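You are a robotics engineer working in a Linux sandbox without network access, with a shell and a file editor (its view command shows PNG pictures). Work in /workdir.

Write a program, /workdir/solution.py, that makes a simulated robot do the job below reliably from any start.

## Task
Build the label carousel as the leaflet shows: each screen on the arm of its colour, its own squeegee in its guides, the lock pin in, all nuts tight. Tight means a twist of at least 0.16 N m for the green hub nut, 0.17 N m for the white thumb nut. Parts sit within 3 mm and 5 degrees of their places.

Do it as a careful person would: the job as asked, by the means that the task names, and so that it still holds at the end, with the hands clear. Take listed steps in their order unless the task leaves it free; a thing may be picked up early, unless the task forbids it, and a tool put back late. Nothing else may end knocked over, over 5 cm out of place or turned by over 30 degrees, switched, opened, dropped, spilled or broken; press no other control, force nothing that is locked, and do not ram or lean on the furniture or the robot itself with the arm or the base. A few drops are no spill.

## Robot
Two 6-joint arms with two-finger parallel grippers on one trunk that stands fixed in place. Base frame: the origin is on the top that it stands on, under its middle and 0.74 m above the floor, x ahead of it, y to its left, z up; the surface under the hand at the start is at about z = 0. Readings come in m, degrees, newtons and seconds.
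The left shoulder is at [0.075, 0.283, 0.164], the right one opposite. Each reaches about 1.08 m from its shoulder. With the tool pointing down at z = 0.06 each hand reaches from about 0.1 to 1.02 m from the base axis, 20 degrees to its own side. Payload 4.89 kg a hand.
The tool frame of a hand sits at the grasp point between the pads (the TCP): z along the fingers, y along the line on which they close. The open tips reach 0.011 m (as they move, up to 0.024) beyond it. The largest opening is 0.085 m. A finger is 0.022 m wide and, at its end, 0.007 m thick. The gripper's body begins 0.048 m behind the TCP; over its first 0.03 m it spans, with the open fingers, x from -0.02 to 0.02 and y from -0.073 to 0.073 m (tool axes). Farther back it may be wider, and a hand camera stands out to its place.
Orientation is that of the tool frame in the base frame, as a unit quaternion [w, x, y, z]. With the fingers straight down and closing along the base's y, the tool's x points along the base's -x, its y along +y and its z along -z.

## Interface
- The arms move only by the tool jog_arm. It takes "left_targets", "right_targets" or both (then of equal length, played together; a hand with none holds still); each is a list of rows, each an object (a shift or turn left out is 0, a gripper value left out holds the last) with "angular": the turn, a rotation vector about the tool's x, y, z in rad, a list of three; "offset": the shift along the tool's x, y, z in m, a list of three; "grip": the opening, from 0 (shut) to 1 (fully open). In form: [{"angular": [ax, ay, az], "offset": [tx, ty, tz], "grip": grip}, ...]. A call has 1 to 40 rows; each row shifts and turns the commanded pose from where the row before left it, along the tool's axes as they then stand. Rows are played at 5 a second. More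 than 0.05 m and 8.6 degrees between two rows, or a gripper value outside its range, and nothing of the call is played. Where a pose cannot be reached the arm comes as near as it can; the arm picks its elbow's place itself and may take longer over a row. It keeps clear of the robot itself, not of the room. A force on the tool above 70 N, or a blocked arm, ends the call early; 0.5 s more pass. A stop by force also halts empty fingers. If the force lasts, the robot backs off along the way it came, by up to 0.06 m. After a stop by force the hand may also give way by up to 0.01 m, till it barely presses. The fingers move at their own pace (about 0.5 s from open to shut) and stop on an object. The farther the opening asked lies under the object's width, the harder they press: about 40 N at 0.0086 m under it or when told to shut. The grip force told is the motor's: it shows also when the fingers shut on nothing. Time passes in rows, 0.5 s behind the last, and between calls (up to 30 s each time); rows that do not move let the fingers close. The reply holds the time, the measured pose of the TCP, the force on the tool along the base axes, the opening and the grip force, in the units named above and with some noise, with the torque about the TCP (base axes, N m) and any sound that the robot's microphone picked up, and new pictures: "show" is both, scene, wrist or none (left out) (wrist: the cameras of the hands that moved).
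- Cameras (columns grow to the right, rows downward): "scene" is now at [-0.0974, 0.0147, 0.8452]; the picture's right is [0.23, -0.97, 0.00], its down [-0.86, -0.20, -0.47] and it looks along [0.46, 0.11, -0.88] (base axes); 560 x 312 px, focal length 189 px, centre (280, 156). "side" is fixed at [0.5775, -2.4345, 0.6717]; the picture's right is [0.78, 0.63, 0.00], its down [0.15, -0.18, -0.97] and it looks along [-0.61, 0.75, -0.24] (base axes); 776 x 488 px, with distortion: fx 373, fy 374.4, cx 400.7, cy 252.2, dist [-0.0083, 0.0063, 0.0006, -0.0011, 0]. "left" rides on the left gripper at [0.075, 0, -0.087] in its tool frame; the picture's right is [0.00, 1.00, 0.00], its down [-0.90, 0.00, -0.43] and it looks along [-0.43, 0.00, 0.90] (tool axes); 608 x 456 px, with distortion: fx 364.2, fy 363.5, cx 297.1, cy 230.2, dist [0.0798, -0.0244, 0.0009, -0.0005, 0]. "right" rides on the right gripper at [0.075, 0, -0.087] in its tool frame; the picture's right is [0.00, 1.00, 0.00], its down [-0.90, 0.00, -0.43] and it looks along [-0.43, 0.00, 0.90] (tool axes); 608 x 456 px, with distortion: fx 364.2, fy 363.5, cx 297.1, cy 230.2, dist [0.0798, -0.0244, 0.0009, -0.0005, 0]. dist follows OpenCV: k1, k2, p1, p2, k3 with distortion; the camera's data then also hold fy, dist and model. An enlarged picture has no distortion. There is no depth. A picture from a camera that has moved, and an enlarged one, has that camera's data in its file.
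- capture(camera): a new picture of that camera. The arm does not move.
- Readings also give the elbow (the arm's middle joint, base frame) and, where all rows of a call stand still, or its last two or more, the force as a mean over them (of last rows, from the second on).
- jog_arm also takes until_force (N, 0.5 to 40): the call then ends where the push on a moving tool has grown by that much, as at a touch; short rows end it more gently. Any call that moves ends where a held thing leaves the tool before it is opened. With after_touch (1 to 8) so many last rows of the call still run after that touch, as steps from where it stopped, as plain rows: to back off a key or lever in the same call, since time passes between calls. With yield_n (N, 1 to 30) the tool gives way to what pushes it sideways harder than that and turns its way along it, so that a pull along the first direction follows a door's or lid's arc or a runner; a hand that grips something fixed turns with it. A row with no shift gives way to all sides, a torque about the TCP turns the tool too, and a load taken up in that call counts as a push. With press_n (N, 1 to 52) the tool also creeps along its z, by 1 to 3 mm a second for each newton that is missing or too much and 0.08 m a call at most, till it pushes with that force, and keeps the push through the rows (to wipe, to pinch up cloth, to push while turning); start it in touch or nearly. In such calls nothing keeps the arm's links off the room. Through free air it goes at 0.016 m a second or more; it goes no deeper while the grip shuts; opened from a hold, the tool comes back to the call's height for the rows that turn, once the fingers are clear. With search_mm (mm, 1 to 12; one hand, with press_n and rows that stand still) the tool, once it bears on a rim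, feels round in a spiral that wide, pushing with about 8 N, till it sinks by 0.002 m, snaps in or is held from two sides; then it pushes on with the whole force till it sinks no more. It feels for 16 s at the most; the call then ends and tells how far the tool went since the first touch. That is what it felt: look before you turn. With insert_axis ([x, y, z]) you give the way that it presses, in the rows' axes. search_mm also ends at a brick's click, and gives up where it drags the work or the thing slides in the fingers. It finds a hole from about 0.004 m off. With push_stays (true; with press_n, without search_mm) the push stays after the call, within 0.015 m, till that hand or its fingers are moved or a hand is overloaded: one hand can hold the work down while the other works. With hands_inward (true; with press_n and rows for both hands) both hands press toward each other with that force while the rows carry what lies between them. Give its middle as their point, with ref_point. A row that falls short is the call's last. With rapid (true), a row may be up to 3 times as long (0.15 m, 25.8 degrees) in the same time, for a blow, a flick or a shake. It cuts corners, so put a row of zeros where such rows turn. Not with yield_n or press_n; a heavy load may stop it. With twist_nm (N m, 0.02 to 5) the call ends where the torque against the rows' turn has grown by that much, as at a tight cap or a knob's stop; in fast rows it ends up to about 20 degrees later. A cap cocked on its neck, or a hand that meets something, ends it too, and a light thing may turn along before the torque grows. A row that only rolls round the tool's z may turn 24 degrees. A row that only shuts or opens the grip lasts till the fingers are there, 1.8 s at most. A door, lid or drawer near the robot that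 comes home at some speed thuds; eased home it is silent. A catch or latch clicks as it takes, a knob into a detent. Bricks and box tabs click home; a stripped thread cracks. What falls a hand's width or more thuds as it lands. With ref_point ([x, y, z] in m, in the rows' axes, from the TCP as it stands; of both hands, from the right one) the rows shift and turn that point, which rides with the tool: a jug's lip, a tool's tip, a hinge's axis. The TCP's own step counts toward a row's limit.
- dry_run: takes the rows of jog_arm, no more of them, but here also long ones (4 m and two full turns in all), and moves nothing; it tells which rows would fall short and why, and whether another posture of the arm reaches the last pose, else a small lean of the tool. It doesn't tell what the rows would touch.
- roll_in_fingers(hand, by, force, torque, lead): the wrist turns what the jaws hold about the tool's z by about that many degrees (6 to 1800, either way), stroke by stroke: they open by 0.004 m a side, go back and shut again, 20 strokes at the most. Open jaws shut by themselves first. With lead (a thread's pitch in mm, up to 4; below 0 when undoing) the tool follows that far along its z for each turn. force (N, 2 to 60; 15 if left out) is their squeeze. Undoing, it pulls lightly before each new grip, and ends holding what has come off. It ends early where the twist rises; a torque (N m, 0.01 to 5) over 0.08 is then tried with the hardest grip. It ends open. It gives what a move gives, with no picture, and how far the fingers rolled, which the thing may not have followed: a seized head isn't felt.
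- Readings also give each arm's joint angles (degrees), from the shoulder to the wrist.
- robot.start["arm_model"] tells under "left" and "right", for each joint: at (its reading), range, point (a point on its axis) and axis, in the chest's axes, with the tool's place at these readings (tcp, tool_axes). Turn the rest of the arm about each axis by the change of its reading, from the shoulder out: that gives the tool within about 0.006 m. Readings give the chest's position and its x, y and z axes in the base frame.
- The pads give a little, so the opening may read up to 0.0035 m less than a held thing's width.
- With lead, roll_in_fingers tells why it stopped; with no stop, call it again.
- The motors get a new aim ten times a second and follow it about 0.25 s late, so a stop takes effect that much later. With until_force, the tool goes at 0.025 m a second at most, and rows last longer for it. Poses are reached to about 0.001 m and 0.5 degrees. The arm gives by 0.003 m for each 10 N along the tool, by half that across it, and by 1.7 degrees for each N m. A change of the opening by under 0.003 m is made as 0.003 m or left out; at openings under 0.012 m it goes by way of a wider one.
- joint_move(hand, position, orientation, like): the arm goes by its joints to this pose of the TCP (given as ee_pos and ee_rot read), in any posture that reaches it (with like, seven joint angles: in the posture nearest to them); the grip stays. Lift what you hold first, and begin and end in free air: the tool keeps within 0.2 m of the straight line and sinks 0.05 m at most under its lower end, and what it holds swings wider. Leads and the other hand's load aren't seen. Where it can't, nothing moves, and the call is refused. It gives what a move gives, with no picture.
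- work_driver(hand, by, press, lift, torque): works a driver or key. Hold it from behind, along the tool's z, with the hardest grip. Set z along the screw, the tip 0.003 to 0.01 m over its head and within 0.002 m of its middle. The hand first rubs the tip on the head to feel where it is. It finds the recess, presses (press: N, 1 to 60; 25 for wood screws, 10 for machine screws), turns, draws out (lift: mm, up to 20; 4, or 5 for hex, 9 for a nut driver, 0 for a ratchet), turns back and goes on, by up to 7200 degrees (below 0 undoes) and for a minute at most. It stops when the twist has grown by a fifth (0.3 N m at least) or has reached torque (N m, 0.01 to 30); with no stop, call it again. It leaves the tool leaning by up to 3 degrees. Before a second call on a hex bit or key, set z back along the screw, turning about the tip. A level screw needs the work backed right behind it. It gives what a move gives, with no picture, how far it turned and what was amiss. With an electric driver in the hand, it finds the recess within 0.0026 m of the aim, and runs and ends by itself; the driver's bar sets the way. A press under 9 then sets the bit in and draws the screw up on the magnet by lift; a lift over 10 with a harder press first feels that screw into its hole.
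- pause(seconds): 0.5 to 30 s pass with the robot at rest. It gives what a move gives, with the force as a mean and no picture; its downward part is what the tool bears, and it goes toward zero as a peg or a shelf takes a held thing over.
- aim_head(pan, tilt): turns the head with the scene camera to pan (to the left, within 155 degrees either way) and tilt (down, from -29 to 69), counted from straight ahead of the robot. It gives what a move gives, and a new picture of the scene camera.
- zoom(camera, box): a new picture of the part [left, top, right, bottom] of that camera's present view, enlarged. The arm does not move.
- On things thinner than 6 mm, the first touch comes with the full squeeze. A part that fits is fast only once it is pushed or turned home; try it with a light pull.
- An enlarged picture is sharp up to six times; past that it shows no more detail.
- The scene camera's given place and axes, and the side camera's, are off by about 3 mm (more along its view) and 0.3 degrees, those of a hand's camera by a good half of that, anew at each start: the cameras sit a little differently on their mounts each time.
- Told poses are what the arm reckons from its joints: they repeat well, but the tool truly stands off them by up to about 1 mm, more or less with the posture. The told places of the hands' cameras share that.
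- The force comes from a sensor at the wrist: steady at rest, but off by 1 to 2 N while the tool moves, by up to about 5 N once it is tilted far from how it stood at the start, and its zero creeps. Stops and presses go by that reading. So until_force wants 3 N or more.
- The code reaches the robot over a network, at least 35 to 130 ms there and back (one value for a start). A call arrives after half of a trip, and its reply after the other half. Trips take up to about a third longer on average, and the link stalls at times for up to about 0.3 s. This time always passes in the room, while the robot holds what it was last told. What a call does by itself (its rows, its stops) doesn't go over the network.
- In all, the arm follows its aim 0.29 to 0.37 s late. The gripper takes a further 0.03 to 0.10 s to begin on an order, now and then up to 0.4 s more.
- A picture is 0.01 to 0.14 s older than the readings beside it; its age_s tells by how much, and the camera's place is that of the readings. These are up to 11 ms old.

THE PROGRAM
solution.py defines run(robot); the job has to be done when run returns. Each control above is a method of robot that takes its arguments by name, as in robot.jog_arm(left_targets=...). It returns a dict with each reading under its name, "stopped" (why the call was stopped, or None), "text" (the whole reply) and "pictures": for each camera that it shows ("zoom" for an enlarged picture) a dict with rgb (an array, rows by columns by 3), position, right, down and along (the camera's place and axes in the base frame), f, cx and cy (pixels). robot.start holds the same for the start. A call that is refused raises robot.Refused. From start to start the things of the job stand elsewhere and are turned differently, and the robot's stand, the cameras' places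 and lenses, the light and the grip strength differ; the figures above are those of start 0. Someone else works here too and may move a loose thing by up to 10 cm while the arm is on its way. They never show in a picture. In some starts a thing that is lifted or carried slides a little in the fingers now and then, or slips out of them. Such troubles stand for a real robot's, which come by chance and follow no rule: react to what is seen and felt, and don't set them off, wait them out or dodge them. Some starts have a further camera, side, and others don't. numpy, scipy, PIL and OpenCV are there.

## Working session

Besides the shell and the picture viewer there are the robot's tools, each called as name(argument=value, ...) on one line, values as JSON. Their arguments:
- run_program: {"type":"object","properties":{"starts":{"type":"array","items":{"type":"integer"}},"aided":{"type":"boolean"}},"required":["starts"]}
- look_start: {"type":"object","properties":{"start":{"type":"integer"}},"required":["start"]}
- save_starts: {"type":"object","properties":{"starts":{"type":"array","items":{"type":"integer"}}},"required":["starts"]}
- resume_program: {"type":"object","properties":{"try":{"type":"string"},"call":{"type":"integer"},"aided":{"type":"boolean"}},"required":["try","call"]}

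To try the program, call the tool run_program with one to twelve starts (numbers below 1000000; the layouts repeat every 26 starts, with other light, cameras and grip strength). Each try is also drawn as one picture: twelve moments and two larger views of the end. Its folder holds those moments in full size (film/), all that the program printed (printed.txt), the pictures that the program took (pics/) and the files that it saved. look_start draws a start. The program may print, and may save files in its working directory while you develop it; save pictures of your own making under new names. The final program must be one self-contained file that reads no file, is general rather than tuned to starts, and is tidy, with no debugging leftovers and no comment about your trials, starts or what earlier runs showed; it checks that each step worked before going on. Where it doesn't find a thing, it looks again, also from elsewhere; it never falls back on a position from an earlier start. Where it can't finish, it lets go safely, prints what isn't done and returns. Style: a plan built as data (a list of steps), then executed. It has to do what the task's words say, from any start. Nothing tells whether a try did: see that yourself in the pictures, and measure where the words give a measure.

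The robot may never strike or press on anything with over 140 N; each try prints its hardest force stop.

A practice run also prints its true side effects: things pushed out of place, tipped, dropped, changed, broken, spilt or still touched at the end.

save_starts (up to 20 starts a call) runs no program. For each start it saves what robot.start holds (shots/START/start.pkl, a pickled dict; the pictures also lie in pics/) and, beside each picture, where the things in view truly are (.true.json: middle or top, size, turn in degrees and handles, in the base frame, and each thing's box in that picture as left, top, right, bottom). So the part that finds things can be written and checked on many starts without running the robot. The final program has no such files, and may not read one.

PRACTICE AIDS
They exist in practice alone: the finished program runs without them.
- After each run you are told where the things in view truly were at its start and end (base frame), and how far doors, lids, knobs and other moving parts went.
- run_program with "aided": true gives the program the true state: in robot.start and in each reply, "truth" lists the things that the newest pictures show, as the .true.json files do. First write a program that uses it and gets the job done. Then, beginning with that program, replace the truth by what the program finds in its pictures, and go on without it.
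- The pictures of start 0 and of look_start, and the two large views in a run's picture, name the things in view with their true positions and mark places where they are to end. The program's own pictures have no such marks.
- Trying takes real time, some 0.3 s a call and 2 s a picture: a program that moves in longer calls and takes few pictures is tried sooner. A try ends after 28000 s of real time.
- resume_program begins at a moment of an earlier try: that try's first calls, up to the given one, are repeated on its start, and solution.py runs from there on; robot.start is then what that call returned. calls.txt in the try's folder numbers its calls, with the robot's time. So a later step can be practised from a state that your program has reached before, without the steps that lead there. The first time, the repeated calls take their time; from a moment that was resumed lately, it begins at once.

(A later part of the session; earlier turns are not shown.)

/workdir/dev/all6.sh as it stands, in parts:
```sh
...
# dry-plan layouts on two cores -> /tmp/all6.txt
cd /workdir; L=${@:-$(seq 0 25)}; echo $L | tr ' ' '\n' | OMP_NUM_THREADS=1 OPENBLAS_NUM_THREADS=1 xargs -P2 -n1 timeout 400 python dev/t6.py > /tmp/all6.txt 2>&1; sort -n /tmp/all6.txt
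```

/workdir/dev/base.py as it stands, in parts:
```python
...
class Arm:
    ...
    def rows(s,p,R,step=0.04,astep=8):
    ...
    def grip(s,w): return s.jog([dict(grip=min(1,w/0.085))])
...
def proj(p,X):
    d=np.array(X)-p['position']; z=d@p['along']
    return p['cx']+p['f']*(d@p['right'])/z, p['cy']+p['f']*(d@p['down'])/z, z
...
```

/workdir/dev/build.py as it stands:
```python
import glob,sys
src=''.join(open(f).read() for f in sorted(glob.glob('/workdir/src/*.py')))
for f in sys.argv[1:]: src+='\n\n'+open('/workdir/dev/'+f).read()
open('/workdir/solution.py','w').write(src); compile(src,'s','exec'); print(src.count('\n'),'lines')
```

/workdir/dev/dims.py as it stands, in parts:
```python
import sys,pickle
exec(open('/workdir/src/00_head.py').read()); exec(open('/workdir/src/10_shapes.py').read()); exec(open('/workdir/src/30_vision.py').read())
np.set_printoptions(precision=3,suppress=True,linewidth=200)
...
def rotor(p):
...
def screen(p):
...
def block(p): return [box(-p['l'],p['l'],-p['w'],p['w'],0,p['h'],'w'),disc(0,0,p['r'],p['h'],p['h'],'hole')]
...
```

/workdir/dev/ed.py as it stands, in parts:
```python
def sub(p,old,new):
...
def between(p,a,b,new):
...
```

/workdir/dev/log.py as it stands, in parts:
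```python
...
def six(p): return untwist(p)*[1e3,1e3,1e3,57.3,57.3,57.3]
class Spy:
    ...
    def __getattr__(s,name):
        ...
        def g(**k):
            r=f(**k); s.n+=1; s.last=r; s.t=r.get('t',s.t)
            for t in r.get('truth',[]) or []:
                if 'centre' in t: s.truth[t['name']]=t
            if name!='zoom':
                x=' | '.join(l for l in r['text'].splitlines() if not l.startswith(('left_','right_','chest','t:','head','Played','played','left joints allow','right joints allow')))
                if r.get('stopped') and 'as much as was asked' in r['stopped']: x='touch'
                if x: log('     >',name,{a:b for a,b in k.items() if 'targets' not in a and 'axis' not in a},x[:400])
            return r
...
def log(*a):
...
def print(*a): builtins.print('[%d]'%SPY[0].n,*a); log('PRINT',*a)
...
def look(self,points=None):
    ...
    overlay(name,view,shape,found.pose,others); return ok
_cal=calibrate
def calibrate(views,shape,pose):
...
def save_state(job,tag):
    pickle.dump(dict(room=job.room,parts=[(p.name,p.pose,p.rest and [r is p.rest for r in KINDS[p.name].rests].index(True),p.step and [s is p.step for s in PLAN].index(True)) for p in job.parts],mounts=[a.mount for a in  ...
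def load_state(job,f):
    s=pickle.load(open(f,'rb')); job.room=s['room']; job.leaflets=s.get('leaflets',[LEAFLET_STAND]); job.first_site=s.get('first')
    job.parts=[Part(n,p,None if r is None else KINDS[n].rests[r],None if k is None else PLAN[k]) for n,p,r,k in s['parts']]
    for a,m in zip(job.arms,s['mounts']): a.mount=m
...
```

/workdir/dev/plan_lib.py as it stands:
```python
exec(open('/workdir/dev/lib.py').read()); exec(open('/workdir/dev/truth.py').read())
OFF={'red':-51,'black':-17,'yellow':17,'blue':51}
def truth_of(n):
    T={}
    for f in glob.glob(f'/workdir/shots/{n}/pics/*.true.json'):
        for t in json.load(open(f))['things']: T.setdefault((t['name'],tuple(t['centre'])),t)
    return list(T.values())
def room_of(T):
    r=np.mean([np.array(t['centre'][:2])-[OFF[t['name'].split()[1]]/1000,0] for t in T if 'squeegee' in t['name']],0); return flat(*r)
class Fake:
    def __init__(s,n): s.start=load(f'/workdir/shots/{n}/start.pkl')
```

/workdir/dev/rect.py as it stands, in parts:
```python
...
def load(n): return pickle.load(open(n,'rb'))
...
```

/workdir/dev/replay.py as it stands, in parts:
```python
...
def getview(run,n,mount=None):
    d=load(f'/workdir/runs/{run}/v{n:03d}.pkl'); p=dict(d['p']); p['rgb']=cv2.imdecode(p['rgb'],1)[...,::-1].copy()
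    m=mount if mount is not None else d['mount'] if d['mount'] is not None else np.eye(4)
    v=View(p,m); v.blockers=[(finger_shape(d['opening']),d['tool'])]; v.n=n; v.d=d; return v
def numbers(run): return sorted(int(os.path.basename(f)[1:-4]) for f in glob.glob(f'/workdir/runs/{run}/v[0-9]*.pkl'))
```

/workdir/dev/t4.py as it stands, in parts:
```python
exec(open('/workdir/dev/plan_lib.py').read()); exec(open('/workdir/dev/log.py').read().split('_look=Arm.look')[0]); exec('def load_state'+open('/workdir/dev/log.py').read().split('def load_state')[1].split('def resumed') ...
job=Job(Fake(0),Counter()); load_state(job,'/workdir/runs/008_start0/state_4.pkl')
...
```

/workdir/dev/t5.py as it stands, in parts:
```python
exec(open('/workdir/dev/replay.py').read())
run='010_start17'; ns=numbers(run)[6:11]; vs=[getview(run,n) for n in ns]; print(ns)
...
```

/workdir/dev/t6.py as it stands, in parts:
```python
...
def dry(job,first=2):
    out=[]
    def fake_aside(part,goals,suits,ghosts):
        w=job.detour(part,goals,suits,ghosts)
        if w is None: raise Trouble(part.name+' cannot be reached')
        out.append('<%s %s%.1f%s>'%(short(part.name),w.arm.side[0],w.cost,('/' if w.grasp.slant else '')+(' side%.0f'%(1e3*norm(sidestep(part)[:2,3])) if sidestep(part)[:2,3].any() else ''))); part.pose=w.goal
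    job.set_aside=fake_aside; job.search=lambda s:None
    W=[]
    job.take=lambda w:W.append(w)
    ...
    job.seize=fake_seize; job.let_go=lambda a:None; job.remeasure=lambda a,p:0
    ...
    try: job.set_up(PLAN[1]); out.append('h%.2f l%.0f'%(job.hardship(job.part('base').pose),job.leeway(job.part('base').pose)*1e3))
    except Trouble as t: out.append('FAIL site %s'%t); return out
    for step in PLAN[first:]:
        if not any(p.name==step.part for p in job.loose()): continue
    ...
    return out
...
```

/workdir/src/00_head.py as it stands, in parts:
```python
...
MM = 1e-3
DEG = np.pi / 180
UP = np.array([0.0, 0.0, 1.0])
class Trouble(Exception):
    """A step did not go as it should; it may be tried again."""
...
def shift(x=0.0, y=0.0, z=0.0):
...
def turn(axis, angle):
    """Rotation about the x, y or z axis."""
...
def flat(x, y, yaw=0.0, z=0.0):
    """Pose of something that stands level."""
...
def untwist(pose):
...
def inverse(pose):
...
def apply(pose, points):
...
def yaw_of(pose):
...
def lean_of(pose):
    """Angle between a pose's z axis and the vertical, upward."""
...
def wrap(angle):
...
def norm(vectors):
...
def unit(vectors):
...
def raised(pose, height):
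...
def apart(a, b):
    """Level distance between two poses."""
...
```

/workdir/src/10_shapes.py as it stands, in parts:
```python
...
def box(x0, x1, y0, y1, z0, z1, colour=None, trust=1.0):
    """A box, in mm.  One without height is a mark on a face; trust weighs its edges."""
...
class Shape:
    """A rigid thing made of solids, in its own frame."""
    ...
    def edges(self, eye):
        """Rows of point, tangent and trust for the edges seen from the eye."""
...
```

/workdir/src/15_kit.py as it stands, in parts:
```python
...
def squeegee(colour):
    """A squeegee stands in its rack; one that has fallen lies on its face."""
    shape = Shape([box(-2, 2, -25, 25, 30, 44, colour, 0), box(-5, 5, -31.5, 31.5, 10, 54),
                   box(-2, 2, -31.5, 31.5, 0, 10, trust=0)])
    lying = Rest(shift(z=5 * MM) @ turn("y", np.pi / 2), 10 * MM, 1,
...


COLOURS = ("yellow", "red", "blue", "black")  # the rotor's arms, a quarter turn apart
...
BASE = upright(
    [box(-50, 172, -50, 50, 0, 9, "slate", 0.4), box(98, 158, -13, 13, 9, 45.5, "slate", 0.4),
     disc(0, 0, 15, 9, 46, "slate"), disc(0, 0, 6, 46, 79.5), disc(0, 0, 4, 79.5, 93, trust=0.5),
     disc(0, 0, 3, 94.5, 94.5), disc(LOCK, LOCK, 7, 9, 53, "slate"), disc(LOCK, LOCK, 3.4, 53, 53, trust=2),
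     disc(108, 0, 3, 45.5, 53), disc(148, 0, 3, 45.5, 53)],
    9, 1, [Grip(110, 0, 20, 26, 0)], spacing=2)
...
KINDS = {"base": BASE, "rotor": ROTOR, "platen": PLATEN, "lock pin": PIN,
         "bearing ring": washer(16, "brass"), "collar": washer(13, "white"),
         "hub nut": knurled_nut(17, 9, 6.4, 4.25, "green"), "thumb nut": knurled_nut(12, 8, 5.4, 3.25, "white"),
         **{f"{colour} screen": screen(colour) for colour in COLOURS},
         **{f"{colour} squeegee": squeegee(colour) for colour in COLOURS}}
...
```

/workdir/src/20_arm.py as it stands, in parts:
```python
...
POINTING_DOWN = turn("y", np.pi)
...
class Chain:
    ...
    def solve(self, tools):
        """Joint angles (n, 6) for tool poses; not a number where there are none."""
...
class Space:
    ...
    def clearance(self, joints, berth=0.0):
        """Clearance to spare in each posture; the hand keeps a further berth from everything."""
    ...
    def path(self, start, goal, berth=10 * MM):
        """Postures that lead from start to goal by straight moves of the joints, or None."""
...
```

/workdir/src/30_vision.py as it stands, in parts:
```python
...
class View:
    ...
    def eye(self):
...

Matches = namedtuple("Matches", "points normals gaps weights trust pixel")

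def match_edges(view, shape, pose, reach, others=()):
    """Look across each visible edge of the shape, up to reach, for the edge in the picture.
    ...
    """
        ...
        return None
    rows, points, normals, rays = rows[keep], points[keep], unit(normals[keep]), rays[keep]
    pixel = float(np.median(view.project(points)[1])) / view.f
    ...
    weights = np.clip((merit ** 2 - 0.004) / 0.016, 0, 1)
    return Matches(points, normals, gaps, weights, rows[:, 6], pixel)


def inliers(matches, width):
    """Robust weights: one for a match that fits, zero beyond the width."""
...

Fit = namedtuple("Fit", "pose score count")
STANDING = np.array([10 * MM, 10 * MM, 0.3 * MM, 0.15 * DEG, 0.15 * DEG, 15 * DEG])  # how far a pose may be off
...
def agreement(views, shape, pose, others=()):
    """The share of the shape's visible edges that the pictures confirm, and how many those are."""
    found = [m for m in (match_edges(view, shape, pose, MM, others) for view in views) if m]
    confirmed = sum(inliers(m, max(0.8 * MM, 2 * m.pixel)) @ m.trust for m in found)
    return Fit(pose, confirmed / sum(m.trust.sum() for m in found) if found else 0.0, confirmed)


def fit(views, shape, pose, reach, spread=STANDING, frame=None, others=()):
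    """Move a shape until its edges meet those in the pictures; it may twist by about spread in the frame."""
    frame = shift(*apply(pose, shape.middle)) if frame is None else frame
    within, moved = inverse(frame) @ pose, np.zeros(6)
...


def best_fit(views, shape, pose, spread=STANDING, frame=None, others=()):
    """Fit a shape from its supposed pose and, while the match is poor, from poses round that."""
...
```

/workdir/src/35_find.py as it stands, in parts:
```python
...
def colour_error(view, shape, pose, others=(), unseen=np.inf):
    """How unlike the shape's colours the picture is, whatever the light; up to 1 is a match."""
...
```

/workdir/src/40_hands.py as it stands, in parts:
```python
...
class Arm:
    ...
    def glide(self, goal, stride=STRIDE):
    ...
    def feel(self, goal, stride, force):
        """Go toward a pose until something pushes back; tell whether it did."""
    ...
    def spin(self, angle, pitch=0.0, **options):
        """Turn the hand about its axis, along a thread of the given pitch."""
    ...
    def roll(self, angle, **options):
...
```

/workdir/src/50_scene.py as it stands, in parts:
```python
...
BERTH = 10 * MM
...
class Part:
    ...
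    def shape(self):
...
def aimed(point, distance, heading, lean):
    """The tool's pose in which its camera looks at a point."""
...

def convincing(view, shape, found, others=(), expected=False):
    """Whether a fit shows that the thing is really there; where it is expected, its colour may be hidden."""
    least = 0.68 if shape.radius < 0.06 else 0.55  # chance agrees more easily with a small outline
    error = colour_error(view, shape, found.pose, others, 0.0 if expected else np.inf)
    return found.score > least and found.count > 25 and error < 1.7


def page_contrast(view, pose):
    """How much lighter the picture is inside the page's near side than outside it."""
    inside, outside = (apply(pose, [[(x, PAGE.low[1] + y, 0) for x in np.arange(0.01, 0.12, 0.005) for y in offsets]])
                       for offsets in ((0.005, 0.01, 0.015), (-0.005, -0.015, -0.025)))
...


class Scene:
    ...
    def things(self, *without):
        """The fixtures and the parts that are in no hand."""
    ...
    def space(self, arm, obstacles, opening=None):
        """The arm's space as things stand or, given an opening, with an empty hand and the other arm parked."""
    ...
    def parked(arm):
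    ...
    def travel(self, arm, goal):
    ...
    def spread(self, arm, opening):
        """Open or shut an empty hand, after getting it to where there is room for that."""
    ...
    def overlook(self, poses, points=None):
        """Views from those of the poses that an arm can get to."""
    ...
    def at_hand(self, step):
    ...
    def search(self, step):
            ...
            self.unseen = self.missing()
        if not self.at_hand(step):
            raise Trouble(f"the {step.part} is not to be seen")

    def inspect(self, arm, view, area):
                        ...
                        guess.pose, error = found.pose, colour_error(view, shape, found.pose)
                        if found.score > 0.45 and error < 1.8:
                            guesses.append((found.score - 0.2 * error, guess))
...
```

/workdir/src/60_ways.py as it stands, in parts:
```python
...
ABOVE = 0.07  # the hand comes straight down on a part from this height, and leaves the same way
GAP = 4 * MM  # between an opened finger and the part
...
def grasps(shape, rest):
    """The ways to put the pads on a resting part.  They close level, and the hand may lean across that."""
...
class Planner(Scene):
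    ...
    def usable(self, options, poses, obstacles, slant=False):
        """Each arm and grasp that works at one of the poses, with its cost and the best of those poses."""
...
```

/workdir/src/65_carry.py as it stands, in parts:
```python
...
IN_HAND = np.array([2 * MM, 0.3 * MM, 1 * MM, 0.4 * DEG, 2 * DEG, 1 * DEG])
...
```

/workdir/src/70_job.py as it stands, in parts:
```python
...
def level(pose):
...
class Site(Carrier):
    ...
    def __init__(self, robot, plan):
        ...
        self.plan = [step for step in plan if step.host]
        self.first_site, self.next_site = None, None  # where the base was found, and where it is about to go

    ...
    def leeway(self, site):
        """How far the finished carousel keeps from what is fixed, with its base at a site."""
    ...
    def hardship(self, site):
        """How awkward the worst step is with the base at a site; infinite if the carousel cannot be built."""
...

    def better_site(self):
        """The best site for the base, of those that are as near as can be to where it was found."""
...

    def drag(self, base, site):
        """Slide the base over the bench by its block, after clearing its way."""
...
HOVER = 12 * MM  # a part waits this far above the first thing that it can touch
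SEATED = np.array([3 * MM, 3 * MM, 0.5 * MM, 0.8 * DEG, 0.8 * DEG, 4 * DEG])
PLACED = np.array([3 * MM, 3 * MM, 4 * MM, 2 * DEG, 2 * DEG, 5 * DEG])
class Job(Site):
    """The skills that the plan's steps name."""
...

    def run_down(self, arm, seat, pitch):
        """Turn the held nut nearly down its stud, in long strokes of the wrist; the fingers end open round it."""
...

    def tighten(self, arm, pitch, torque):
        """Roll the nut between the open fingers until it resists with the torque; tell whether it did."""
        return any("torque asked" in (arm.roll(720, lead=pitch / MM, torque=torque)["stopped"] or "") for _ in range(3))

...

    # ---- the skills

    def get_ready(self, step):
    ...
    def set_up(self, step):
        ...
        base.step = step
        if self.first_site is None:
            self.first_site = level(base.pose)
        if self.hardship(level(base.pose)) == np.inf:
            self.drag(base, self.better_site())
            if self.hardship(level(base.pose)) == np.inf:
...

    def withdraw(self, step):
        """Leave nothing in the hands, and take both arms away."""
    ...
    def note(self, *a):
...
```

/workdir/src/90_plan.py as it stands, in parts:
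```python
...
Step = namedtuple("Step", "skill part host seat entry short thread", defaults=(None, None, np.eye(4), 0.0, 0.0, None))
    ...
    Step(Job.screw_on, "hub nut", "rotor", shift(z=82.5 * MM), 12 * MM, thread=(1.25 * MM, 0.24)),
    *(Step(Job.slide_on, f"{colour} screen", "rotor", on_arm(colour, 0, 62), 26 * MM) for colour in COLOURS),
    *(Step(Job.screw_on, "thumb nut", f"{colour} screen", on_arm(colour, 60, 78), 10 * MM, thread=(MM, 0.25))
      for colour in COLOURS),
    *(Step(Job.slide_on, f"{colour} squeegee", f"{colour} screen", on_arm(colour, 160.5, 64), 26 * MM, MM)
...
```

```bash
cd /workdir; cat > /tmp/a.py <<'E'
exec(open('/workdir/dev/replay.py').read())
import re
V=[]
for r in ('024_start32','024_start74','024_start115','024_start55'):
    for n in numbers(r)[-30:]:
        v=getview(r,n)
        if v.d['load'] and 'squee' in v.d['load'][0] and os.path.exists(f'/workdir/runs/{r}/o{n}_held.jpg'): V.append(v)
for b in (10,9,8.5,8):
    sh=Shape([box(-5,5,-31.5,31.5,b,54)]); out=[]
    for v in V:
        tool=v.d['tool']; pads=tool@shift(z=15*MM); p0=tool@v.d['load'][1]; f=fit([v],sh,p0,2.5*MM,IN_HAND,pads)
        out.append(np.r_[six(inverse(pads)@f.pose@inverse(p0)@pads),f.score,v.d['opening']>0.03])
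    out=np.array(out); print(b,out[out[:,7]>0].mean(0)[:7],out[out[:,7]==0].mean(0)[:7])
print([ (t['name'],t.get('size')) for t in truth_of(0) if 'yellow' in t['name']])
for r in ('021_start53','024_start32','024_start74','024_start115','024_start55'):
    L=open(f'/workdir/runs/{r}/log.txt').read()
    rot=[float(x) for x in re.findall(r'host rotor.*?yaw (\S+)',L)][-4:]; r0=np.angle(np.exp(1j*np.array(rot)*DEG).mean())/DEG
    print(r,'rotor %.1f'%r0,*[c+str([round((float(x)-r0-90*k+180)%360-180,1) for x in re.findall(r'(?:placed|host) %s screen.*?yaw (\S+)'%c,L)][:3]).replace('np.float64','') for k,c in enumerate(COLOURS)])
# share of outline in accepted checks
S={}
for r in sorted(os.listdir('/workdir/runs')):
    if r[:3] not in ('018','019','021','024') : continue
    for m in re.finditer(r'\[(\d+) .*check (.*?) \((\S+) (\S+) (\S+) yaw (\S+) lean (\S+)\) score (\S+) n (\d+) col (\S+) OK',open(f'/workdir/runs/{r}/log.txt').read()):
        n,name=int(m[1]),m[2]; d=load(f'/workdir/runs/{r}/v{n:03d}.pkl'); eye=np.array(d['p']['position']); k=KINDS[name]
        pose=flat(float(m[3])*MM,float(m[4])*MM,float(m[6])*DEG)@k.rests[0].pose
        tot=k.shape.edges(apply(inverse(pose),eye))[:,6].sum()
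        S.setdefault((name.split()[-1] if 'nut' not in name else name,d['opening']>0.08),[]).append(round(int(m[9])/tot,2))
for k in sorted(S): print(k,len(S[k]),[float(x) for x in sorted(S[k])[:15 if k[0]=='collar' and k[1] else 7]])
E
python /tmp/a.py
```

```text
10 [ 0.38  0.02 -0.01 -0.    1.2  -0.02  0.89] [ 0.26  0.22 -0.44  0.05  0.2  -0.04  0.88]
9 [ 0.21  0.05 -0.   -0.01  0.66 -0.02  0.92] [ 0.25  0.23 -0.43  0.06  0.19 -0.06  0.9 ]
8.5 [ 0.25  0.03 -0.11 -0.    0.42 -0.01  0.91] [ 0.15  0.23 -0.3   0.06  0.13 -0.05  0.9 ]
8 [ 0.16  0.05 -0.13 -0.01  0.07 -0.02  0.91] [ 0.19  0.23 -0.37  0.06  0.16 -0.05  0.89]
[('yellow screen', [0.084, 0.147, 0.028]), ('small yellow squeegee', [0.063, 0.01, 0.054])]
021_start53 rotor 178.1 yellow[(0.4), (0.6), (-0.2)] red[(-0.8), (-0.4), (-0.7)] blue[(-0.5), (-1.4), (-2.1)] black[(-0.4), (1.6), (-1.2)]
024_start32 rotor -14.7 yellow[(0.2), (0.4), (0.5)] red[(0.1), (-2.2), (-2.0)] blue[(0.5), (1.9), (1.5)] black[(-0.4), (-0.9), (-0.5)]
024_start74 rotor 175.9 yellow[(-0.1), (-0.1), (-1.1)] red[(0.2), (-1.1), (-0.9)] blue[(-0.2), (0.1), (2.2)] black[(0.4), (-1.4), (-1.0)]
024_start115 rotor 178.7 yellow[(0.3), (-0.1), (-0.6)] red[(-0.1), (-2.4), (-2.3)] blue[(0.2), (-1.0), (-2.9)] black[(-0.2), (0.6), (-0.8)]
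024_start55 rotor 180.0 yellow[(0.0), (0.3), (-3.3)] red[(0.0), (1.9), (-0.9)] blue[(-0.2), (0.1), (-1.7)] black[(0.2), (0.3), (-0.5)]
('base', False) 10 [0.27, 0.27, 0.29, 0.36, 0.36, 0.36, 0.37]
('base', True) 23 [0.54, 0.58, 0.62, 0.63, 0.65, 0.66, 0.67]
('collar', False) 9 [0.97, 0.98, 0.99, 0.99, 0.99, 0.99, 0.99]
('collar', True) 28 [0.18, 0.18, 0.19, 0.19, 0.19, 0.21, 0.21, 0.24, 0.25, 0.26, 0.28, 0.28, 0.74, 0.96, 0.96]
('hub nut', False) 10 [0.92, 0.93, 0.93, 0.93, 0.93, 0.93, 0.93]
('hub nut', True) 18 [0.9, 0.92, 0.92, 0.92, 0.92, 0.93, 0.93]
('pin', False) 24 [0.67, 0.68, 0.68, 0.69, 0.69, 0.7, 0.7]
('pin', True) 19 [0.18, 0.58, 0.61, 0.64, 0.66, 0.68, 0.68]
('platen', False) 14 [0.95, 0.95, 0.95, 0.96, 0.97, 0.97, 0.97]
('platen', True) 20 [0.42, 0.75, 0.78, 0.91, 0.91, 0.92, 0.93]
('ring', False) 11 [0.95, 0.97, 0.97, 0.97, 0.97, 0.98, 0.98]
('ring', True) 17 [0.86, 0.91, 0.94, 0.95, 0.96, 0.96, 0.96]
('rotor', False) 10 [0.71, 0.73, 0.74, 0.78, 0.81, 0.82, 0.82]
('rotor', True) 17 [0.15, 0.39, 0.4, 0.41, 0.47, 0.51, 0.56]
('screen', False) 67 [0.56, 0.57, 0.58, 0.58, 0.59, 0.59, 0.6]
('screen', True) 84 [0.36, 0.44, 0.54, 0.54, 0.56, 0.58, 0.58]
('squeegee', False) 25 [0.61, 0.64, 0.67, 0.67, 0.68, 0.68, 0.7]
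('thumb nut', False) 47 [0.93, 0.93, 0.94, 0.95, 0.95, 0.95, 0.95]
('thumb nut', True) 68 [0.21, 0.21, 0.33, 0.41, 0.45, 0.5, 0.69]
```

```bash
cd /workdir; cp -r src /tmp/src_before9; cat > /tmp/e.py <<'E'
exec(open('/workdir/dev/ed.py').read())
sub('src/15_kit.py','box(-5, 5, -31.5, 31.5, 10, 54),','box(-5, 5, -31.5, 31.5, 8, 54),')
sub('src/15_kit.py','box(-2, 2, -31.5, 31.5, 0, 10, trust=0)','box(-2, 2, -31.5, 31.5, 0, 8, trust=0)')
# how much of the whole outline is confirmed
sub('src/30_vision.py','"points normals gaps weights trust pixel"','"points normals gaps weights trust whole pixel"')
sub('src/30_vision.py','''    rows, points, normals, rays = rows[keep], points[keep], unit(normals[keep]), rays[keep]''','''    points, normals, rays = points[keep], unit(normals[keep]), rays[keep]''')
sub('src/30_vision.py','rows[:, 6], pixel)','rows[keep, 6], rows[:, 6].sum(), pixel)')
sub('src/30_vision.py','''Fit = namedtuple("Fit", "pose score count")''','''# How much of a shape's edges the pictures confirm: of those in sight (score), in all (count), of its outline (share).
Fit = namedtuple("Fit", "pose score count share")''')
between('src/30_vision.py','''    """The share of the shape's visible edges''','''

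def fit(''','''    found = [m for m in (match_edges(view, shape, pose, MM, others) for view in views) if m]
    if not found:
        return Fit(pose, 0.0, 0.0, 0.0)
    count = sum(inliers(m, max(0.8 * MM, 2 * m.pixel)) @ m.trust for m in found)
    return Fit(pose, count / sum(m.trust.sum() for m in found), count, count / sum(m.whole for m in found))
''')
between('src/50_scene.py','''def convincing(''','''

def page_contrast''','''def convincing(view, shape, found, others=(), expected=False):
    """Whether a fit shows that the thing is really there; where it is expected, more of it may be hidden."""
    score, share = (0.68, 0.45) if shape.radius < 0.06 else (0.55, 0.3)  # chance agrees sooner with a small outline
    error = colour_error(view, shape, found.pose, others, 0.0 if expected else np.inf)
    return found.score > score and found.count > 25 and (expected or found.share > share) and error < 1.7
''')
sub('src/50_scene.py','if found.score > 0.45 and error < 1.8:','if found.score > 0.45 and found.share > 0.25 and error < 1.8:')
sub('src/50_scene.py','''        if not self.at_hand(step):
            raise Trouble''','''        if not self.at_hand(step):  # it may have been taken for another of the small parts
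            self.parts = [part for part in self.parts if part.step or part.shape.radius > 0.03]
            raise Trouble''')
# the base's site
between('src/70_job.py','''    def better_site(self):''','''    def drag(self''','''    def better_site(self, base):
        """A near site with room to spare, of those to which the base trails when it is drawn by its block."""
        pivot, middle = shift(-0.15), shift(*BASE.shape.middle)
        sites = [level(base.pose) @ pivot @ turn("z", swing * DEG) @ shift(ahead) @ inverse(pivot)
                 for swing in range(-30, 31, 5) for ahead in np.arange(-0.12, 0.22, 0.03)]
        sites = sorted((site for site in sites if self.leeway(site) > 18 * MM),
                       key=lambda site: apart(site @ middle, base.pose @ middle))[:10]
        costs = [self.hardship(site) + 0.05 * rank for rank, site in enumerate(sites)]
        if min(costs, default=np.inf) == np.inf:
            raise Trouble("there is no site with room for the carousel")
        return sites[int(np.argmin(costs))]

''')
sub('src/70_job.py','''        self.first_site, self.next_site = None, None  # where the base was found, and where it is about to go''','''        self.next_site = None  # where the base is about to go''')
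sub('src/70_job.py','''        if self.first_site is None:
            self.first_site = level(base.pose)
''','')
sub('src/70_job.py','self.better_site())','self.better_site(base))')
sub('dev/log.py',",first=job.first_site","")
sub('dev/log.py',"; job.first_site=s.get('first')","")
sub('dev/log.py',"            r=f(**k); s.n+=1;","            if s.n>1500 or s.t>3000: raise SystemExit('dev cap')\n            r=f(**k); s.n+=1;")
# running a nut down
between('src/70_job.py','''    def run_down(self''','''    def tighten(self''','''    def free_turn(self, arm, opening):
        """By what angles the empty hand can turn about its axis from where it stands, back and on."""
        angles = np.arange(-35, 36) * 10 * DEG
        postures = arm.joints - np.outer(angles, np.eye(6)[5]) * arm.chain.mirror[1]
        room = self.space(arm, [], opening).clearance(postures)
        blocked = (room < min(0.0, room[35]) - MM) | (np.abs(postures[:, 5]) > 168 * DEG)
        return angles[blocked & (angles < 0)].max() + 10 * DEG, angles[blocked & (angles > 0)].min() - 10 * DEG

    def run_down(self, arm, seat, pitch):
        """Turn the held nut nearly down its stud, in long strokes of the wrist; the fingers end open round it."""
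        opening, askew = arm.grasp.width + 2 * GAP, untwist(arm.load_pose @ arm.grasp.tool)
        height = (arm.pose @ arm.load_pose - seat)[2, 3]
        arm.load, askew = None, norm(askew[:2]) > 1.5 * MM or norm(askew[3:5]) > 2.5 * DEG
        for stroke in range(STROKES):
            wanted = 0.0 if askew and stroke == 0 else (height - LOOSE) / pitch * 2 * np.pi
            angle = np.clip(wanted, 0, self.free_turn(arm, opening)[1])
            stopped = arm.spin(angle, pitch, twist_nm=0.12)
            self.note("spin", angle / DEG, stopped, arm.moment, arm.force)
            height -= pitch * angle / (2 * np.pi)
            arm.grip(opening)
            over = shift(*seat[:3, 3] + (height + arm.grasp.tool[2, 3]) * UP)
            if lean_of(arm.pose @ POINTING_DOWN) > DEG:
                arm.glide(over @ turn("z", yaw_of(arm.pose) + np.pi) @ POINTING_DOWN, 5 * MM)
            back, on = self.free_turn(arm, opening)
            done = stopped or height < LOOSE + 0.1 * pitch or stroke == STROKES - 1
            arm.spin((back + on) / 2 if done else back)
            arm.glide(over @ turn("z", yaw_of(arm.pose) + np.pi) @ POINTING_DOWN)
            if done:
                return
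            arm.grip(arm.grasp.width - 6 * MM)

''')
sub('src/70_job.py','''        return any("torque asked" in (arm.roll(720, lead=pitch / MM, torque=torque)["stopped"] or "") for _ in range(3))''',
'''        stops = (arm.roll(720, lead=pitch / MM, torque=torque)["stopped"] or "" for _ in range(4))
        return any("torque asked" in stop for stop in stops)''')
sub('src/70_job.py','''SEATED = np.array(''','''STROKES, LOOSE = 10, 0.9 * MM  # so many strokes at most run a nut down to this far above its seat
SEATED = np.array(''')
# straightening the screens
sub('src/70_job.py','''    # ---- the skills
''','''    def skew(self, screen):
        """Look from above by what angle a screen is off its arm; the thumb nuts show how the rotor stands."""
        nuts, base = [part for part in self.parts if part.name == "thumb nut"], self.part("base").pose
        above = (level(base) @ turn("z", heading * DEG) @ aimed([0.23 * distance, 0, 0.08], distance, 0, 20 * DEG)
                 for distance in (0.45, 0.35) for heading in (45, -45, 135, -135, 0, 90, -90, 180))
        for view in self.overlook(above, np.vstack([part.outline for part in (screen, *nuts)])):
            seen = {}
            for part in (screen, *nuts):
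                found = best_fit([view], part.shape, part.pose, others=self.things(part))
                if convincing(view, part.shape, found, self.things(part)):
                    seen[part] = found.pose
            if screen in seen and len(seen) > 3:
                screen.pose = seen.pop(screen)
                seats, places = np.transpose([(complex(*nut.step.seat[:2, 3]), complex(*pose[:2, 3]))
                                              for nut, pose in seen.items()])
                rotor = np.angle(np.vdot(seats - seats.mean(), places))
                return wrap(yaw_of(screen.pose) - yaw_of(screen.step.seat) - rotor)
        raise Trouble(f"the {screen.name} is not to be seen")

    def nudge(self, screen, angle):
        """Turn a screen on its dowels: put the open fingers astride a side wall, and push that with one of them."""
        walls = [grasp for grasp in grasps(screen.shape, screen.rest)
                 if abs(grasp.tool[1, 3]) > 0.035 and abs(grasp.tool[1, 1]) > 0.9]
        poses = [raised(screen.pose, 2 * MM) @ shift(x) for x in (0.012, 0, -0.01)]
        choices = self.usable(walls, poses, self.things(screen))
        if not choices:
            return
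        _, arm, grasp, pose = min(choices, key=lambda choice: choice[0] + 0.3 * self.parked(choice[1]))
        astride = inverse(screen.pose) @ pose @ grasp.tool
        self.spread(arm, grasp.width + 2 * GAP)
        self.travel(arm, raised(screen.pose @ astride, 45 * MM))
        found = best_fit([arm.look(screen.outline)], screen.shape, screen.pose, others=self.things(screen))
        screen.pose = found.pose if found.score > 0.6 else screen.pose
        if not arm.feel(screen.pose @ astride, 5 * MM, 5):
            screen.pose = screen.pose @ shift(0.05) @ turn("z", angle) @ shift(-0.05)
            slack = np.copysign((arm.opening - grasp.width) / 2, angle)
            arm.feel(screen.pose @ shift(y=slack) @ astride, MM, 10)
            self.note("nudge", screen.name, found.score, angle / DEG, arm.force)
            arm.glide(screen.pose @ astride)
        arm.glide(raised(arm.pose, ABOVE), 20 * MM)

    # ---- the skills
''')
sub('src/70_job.py','''    def withdraw(self, step):''','''    def straighten(self, step):
        """The screens have play on their dowels: bring each of them in line with its arm."""
        skews = {screen: self.skew(screen) for screen in (self.part(f"{colour} screen") for colour in COLOURS)}
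        crooked = [screen for screen, angle in skews.items() if abs(angle) > 0.9 * DEG]
        for screen in crooked:
            self.nudge(screen, -skews[screen])
        for screen in crooked:
            if abs(self.skew(screen)) > 1.2 * DEG:
                raise Trouble(f"the {screen.name} is not yet in line with its arm")

    def withdraw(self, step):''')
sub('src/90_plan.py','''      for colour in COLOURS),
]''','''      for colour in COLOURS),
    Step(Job.straighten),
]''')
sub('dev/log.py','''_cal=calibrate''','''_skew=Job.skew
def skew(self,s):
    a=_skew(self,s); log('SKEW',s.name,'%.2f'%(a/DEG)); return a
Job.skew=skew
_cal=calibrate''')
sub('dev/t6.py','''    return out
def culprit''','''    else:
        for c in COLOURS:
            s=job.part(c+' screen'); walls=[g for g in grasps(s.shape,s.rest) if abs(g.tool[1,3])>0.035 and abs(g.tool[1,1])>0.9]
            ch=job.usable(walls,[raised(s.pose,2*MM)@shift(x) for x in (0.012,0,-0.01)],job.things(s)); b=min(ch,key=lambda c:c[0],default=None)
            out.append('n%s%.1f'%(b[1].side[0],b[0]-1) if b else 'NONUDGE')
        base=job.part('base').pose
        ab=[level(base)@turn("z",h*DEG)@aimed([0.23*d,0,0.08],d,0,20*DEG) for d in (0.45,0.35) for h in (45,-45,135,-135,0,90,-90,180)]
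        out.append('v'+'/'.join(str(int((job.space(a,job.things()+[job.clutter],0.07).clearance(a.chain.solve(ab),BERTH)>0).sum())) for a in job.arms))
    return out
def culprit''')
E
python /tmp/e.py; python dev/build.py; python dev/lint.py
timeout 570 dev/all6.sh
```

```text
2116 lines
undefined set()
unknown attrs {('self', 'name')}
unused {'_', 'run', 'ndimage'}
long [(975, 122), (1929, 123)]
0 h0.52 l31 <locpin l2.9> locpin:l1.8 <redS r1.1> nr0.0 nr0.0 nl0.0 nr0.0 v8/14 12s
1 h0.52 l44 <locpin r2.1> locpin:r1.6 <redS r1.8> <blaS l1.8/> <tn l1.0/> <tn r0.1> <tn r0.5> nr0.0 nr0.0 nl0.0 nr0.0 v10/8 18s
2 h0.55 l43 <locpin l2.7> locpin:r1.8 <redS l3.0> blaS:l1.7 nl0.2 nr0.0 nl0.0 nl0.0 v4/12 12s
3 h0.52 l31 <locpin r1.6> locpin:l1.8 <tn r0.0> side17 nr0.0 nr0.0 nl0.0 nr0.0 v8/14 11s
4 h0.52 l19 locpin:r2.2 redS:r1.2 <tn l1.1/> nr0.0 nr0.0 nl0.0 nr0.0 v7/14 10s
5 h0.52 l27 <pla r1.6 side16> <locpin r1.7> locpin:r1.8 <blaS r1.8/> <tn r0.6> nr0.0 nr0.0 nl0.0 nr0.0 v8/14 12s
6 <locpin r1.6> <blaS r0.4> <tn r0.0> DRAGr[ 56. -47. -10.] h0.54 l27 locpin:r1.8 <redS r2.5 side25> <tn r0.0> nr0.0 nr0.0 nr0.1 nr0.0 v9/0 32s
7 h0.52 l27 <locpin l1.7> locpin:l1.8 <tn r2.3> redS:l2.8 <tn r0.0> <tn r0.0> nr0.0 nr0.0 nl0.0 nl0.0 v5/14 11s
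8 h0.52 l19 locpin:r2.2 <hubnut r0.0> redS:l1.3 <tn l1.1> <tn r0.1> <tn r0.1> nl0.1 nr0.0 nl0.0 nl0.0 v2/15 11s
9 h0.52 l29 <locpin r1.7> locpin:r1.6 nr0.0 nr0.0 nl0.0 nr0.0 v7/10 11s
10 h0.52 l24 <locpin l2.2> locpin:r1.8 <hubnut r0.1> <redS l0.8> <blaS r1.4> <tn r0.2> <tn r0.2> nl0.2 nr0.0 nl0.0 nl0.0 v4/12 15s
11 h0.52 l42 <locpin l1.7> locpin:r1.9 <redS l2.5> <blaS r1.2> <tn r0.2> nr0.1 nr0.0 nl0.0 nl0.0 v6/10 14s
12 h0.52 l36 <locpin l2.6> locpin:l1.8 redS:r2.2 <tn r2.7/> nr0.0 nr0.0 nl0.0 nr0.0 v8/14 12s
13 <pla l0.1> DRAGr[ 85. -52. -10.] h0.52 l41 <locpin r1.6> locpin:r1.6 side4 redS:r1.8 <tn l3.3/> nr0.0 nr0.0 nr0.1 nr0.0 v9/1 23s
14 h0.52 l26 <locpin r2.6> locpin:r1.6 <hubnut r0.2> <redS r1.2> <tn r0.2> nr0.0 nr0.0 nl0.0 nr0.0 v10/6 12s
15 h0.52 l32 <pla l3.4 side8> <locpin l2.2> locpin:r1.8 <hubnut l0.5> yelS:r1.6 <redS l1.5> <tn r1.2 side0> nr0.0 nr0.0 nl0.0 nl0.0 v6/14 12s
16 h0.52 l27 locpin:l2.3 <redS r2.8> nr0.0 nr0.0 nl0.0 nl0.0 v7/16 9s
17 h1.09 l24 <pla r2.8 side5> <locpin l3.7> locpin:r1.8 <redS l1.6 side15> blaS:r2.0 yelQ:l1.6 nl0.2 nr0.0 nl0.0 nl0.0 v5/10 10s
18 h0.52 l26 <locpin l2.9> <col r1.2> locpin:r2.7 <blaS l1.7> <tn r1.9/ side3> <tn r0.1> nl0.2 nl0.1 nl0.0 nl0.0 v0/14 12s
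19 h0.52 l23 <pla l2.3> <locpin l3.2> locpin:l1.8 <hubnut r0.1> blaS:l1.7 <tn l1.7> <tn l3.7/> <tn l0.9> <tn r0.2> nl0.1 nl0.0 nl0.0 nl0.0 v0/15 14s
20 h0.52 l26 <locpin l2.4> locpin:r1.8 <redS l0.8> <tn l4.6/> <tn r0.2> nr0.1 nr0.0 nl0.0 nl0.0 v6/10 12s
21 h0.55 l43 <locpin l1.8> locpin:r1.6 hubnut:l1.2 <redS l2.2> blaS:l2.0 nl0.2 nr0.0 nl0.0 nl0.0 v4/12 9s
22 h0.52 l41 <locpin l2.6> locpin:r1.8 <redS l2.8> <blaS l1.8/> <tn r0.5> nr0.0 nr0.0 nl0.0 nr0.0 v8/10 12s
23 h0.52 l31 side0 rot:l1.6 locpin:r2.6 side4 <tn r1.0> nr0.0 nr0.0 nl0.0 nr0.0 v8/14 8s
24 h0.52 l36 <pla r1.3> locpin:l2.0 <redS l2.7> <tn r0.6> nr0.0 nr0.0 nl0.0 nl0.0 v7/13 11s
25 h0.52 l33 <col r0.7> <locpin l4.5> locpin:l1.9 <bluS l1.2> <blaS r1.7> <tn l3.8 side1> nl0.1 nl0.0 nl0.0 nl0.0 v0/14 13s
```

```bash
cd /workdir && ls && ls src dev && wc -l src/* solution.py
```

```text
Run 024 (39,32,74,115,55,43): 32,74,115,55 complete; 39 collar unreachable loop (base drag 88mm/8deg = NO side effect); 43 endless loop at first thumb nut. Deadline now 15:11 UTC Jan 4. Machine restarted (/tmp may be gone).
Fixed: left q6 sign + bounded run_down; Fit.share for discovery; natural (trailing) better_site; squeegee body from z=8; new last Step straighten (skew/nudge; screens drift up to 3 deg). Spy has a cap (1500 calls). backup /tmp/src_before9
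dev
pics
runs
shots
solution.py
src
start0
dev:
all6.sh
base.py
build.py
dims.py
ed.py
kin0.py
lg.sh
lib.py
lint.py
log.py
map.py
mont.py
plan_lib.py
r1.py
r2.py
rect.py
replay.py
states
t1.py
t2.py
t3.py
t4.py
t5.py
t6.py
t7.py
t8.py
truth.py
x.py

src:
00_head.py
10_shapes.py
15_kit.py
20_arm.py
30_vision.py
35_find.py
40_hands.py
50_scene.py
60_ways.py
65_carry.py
70_job.py
90_plan.py
   101 src/00_head.py
   143 src/10_shapes.py
   106 src/15_kit.py
   259 src/20_arm.py
   164 src/30_vision.py
    91 src/35_find.py
   140 src/40_hands.py
   312 src/50_scene.py
   145 src/60_ways.py
   136 src/65_carry.py
   477 src/70_job.py
    42 src/90_plan.py
  2116 solution.py
  4232 total
```

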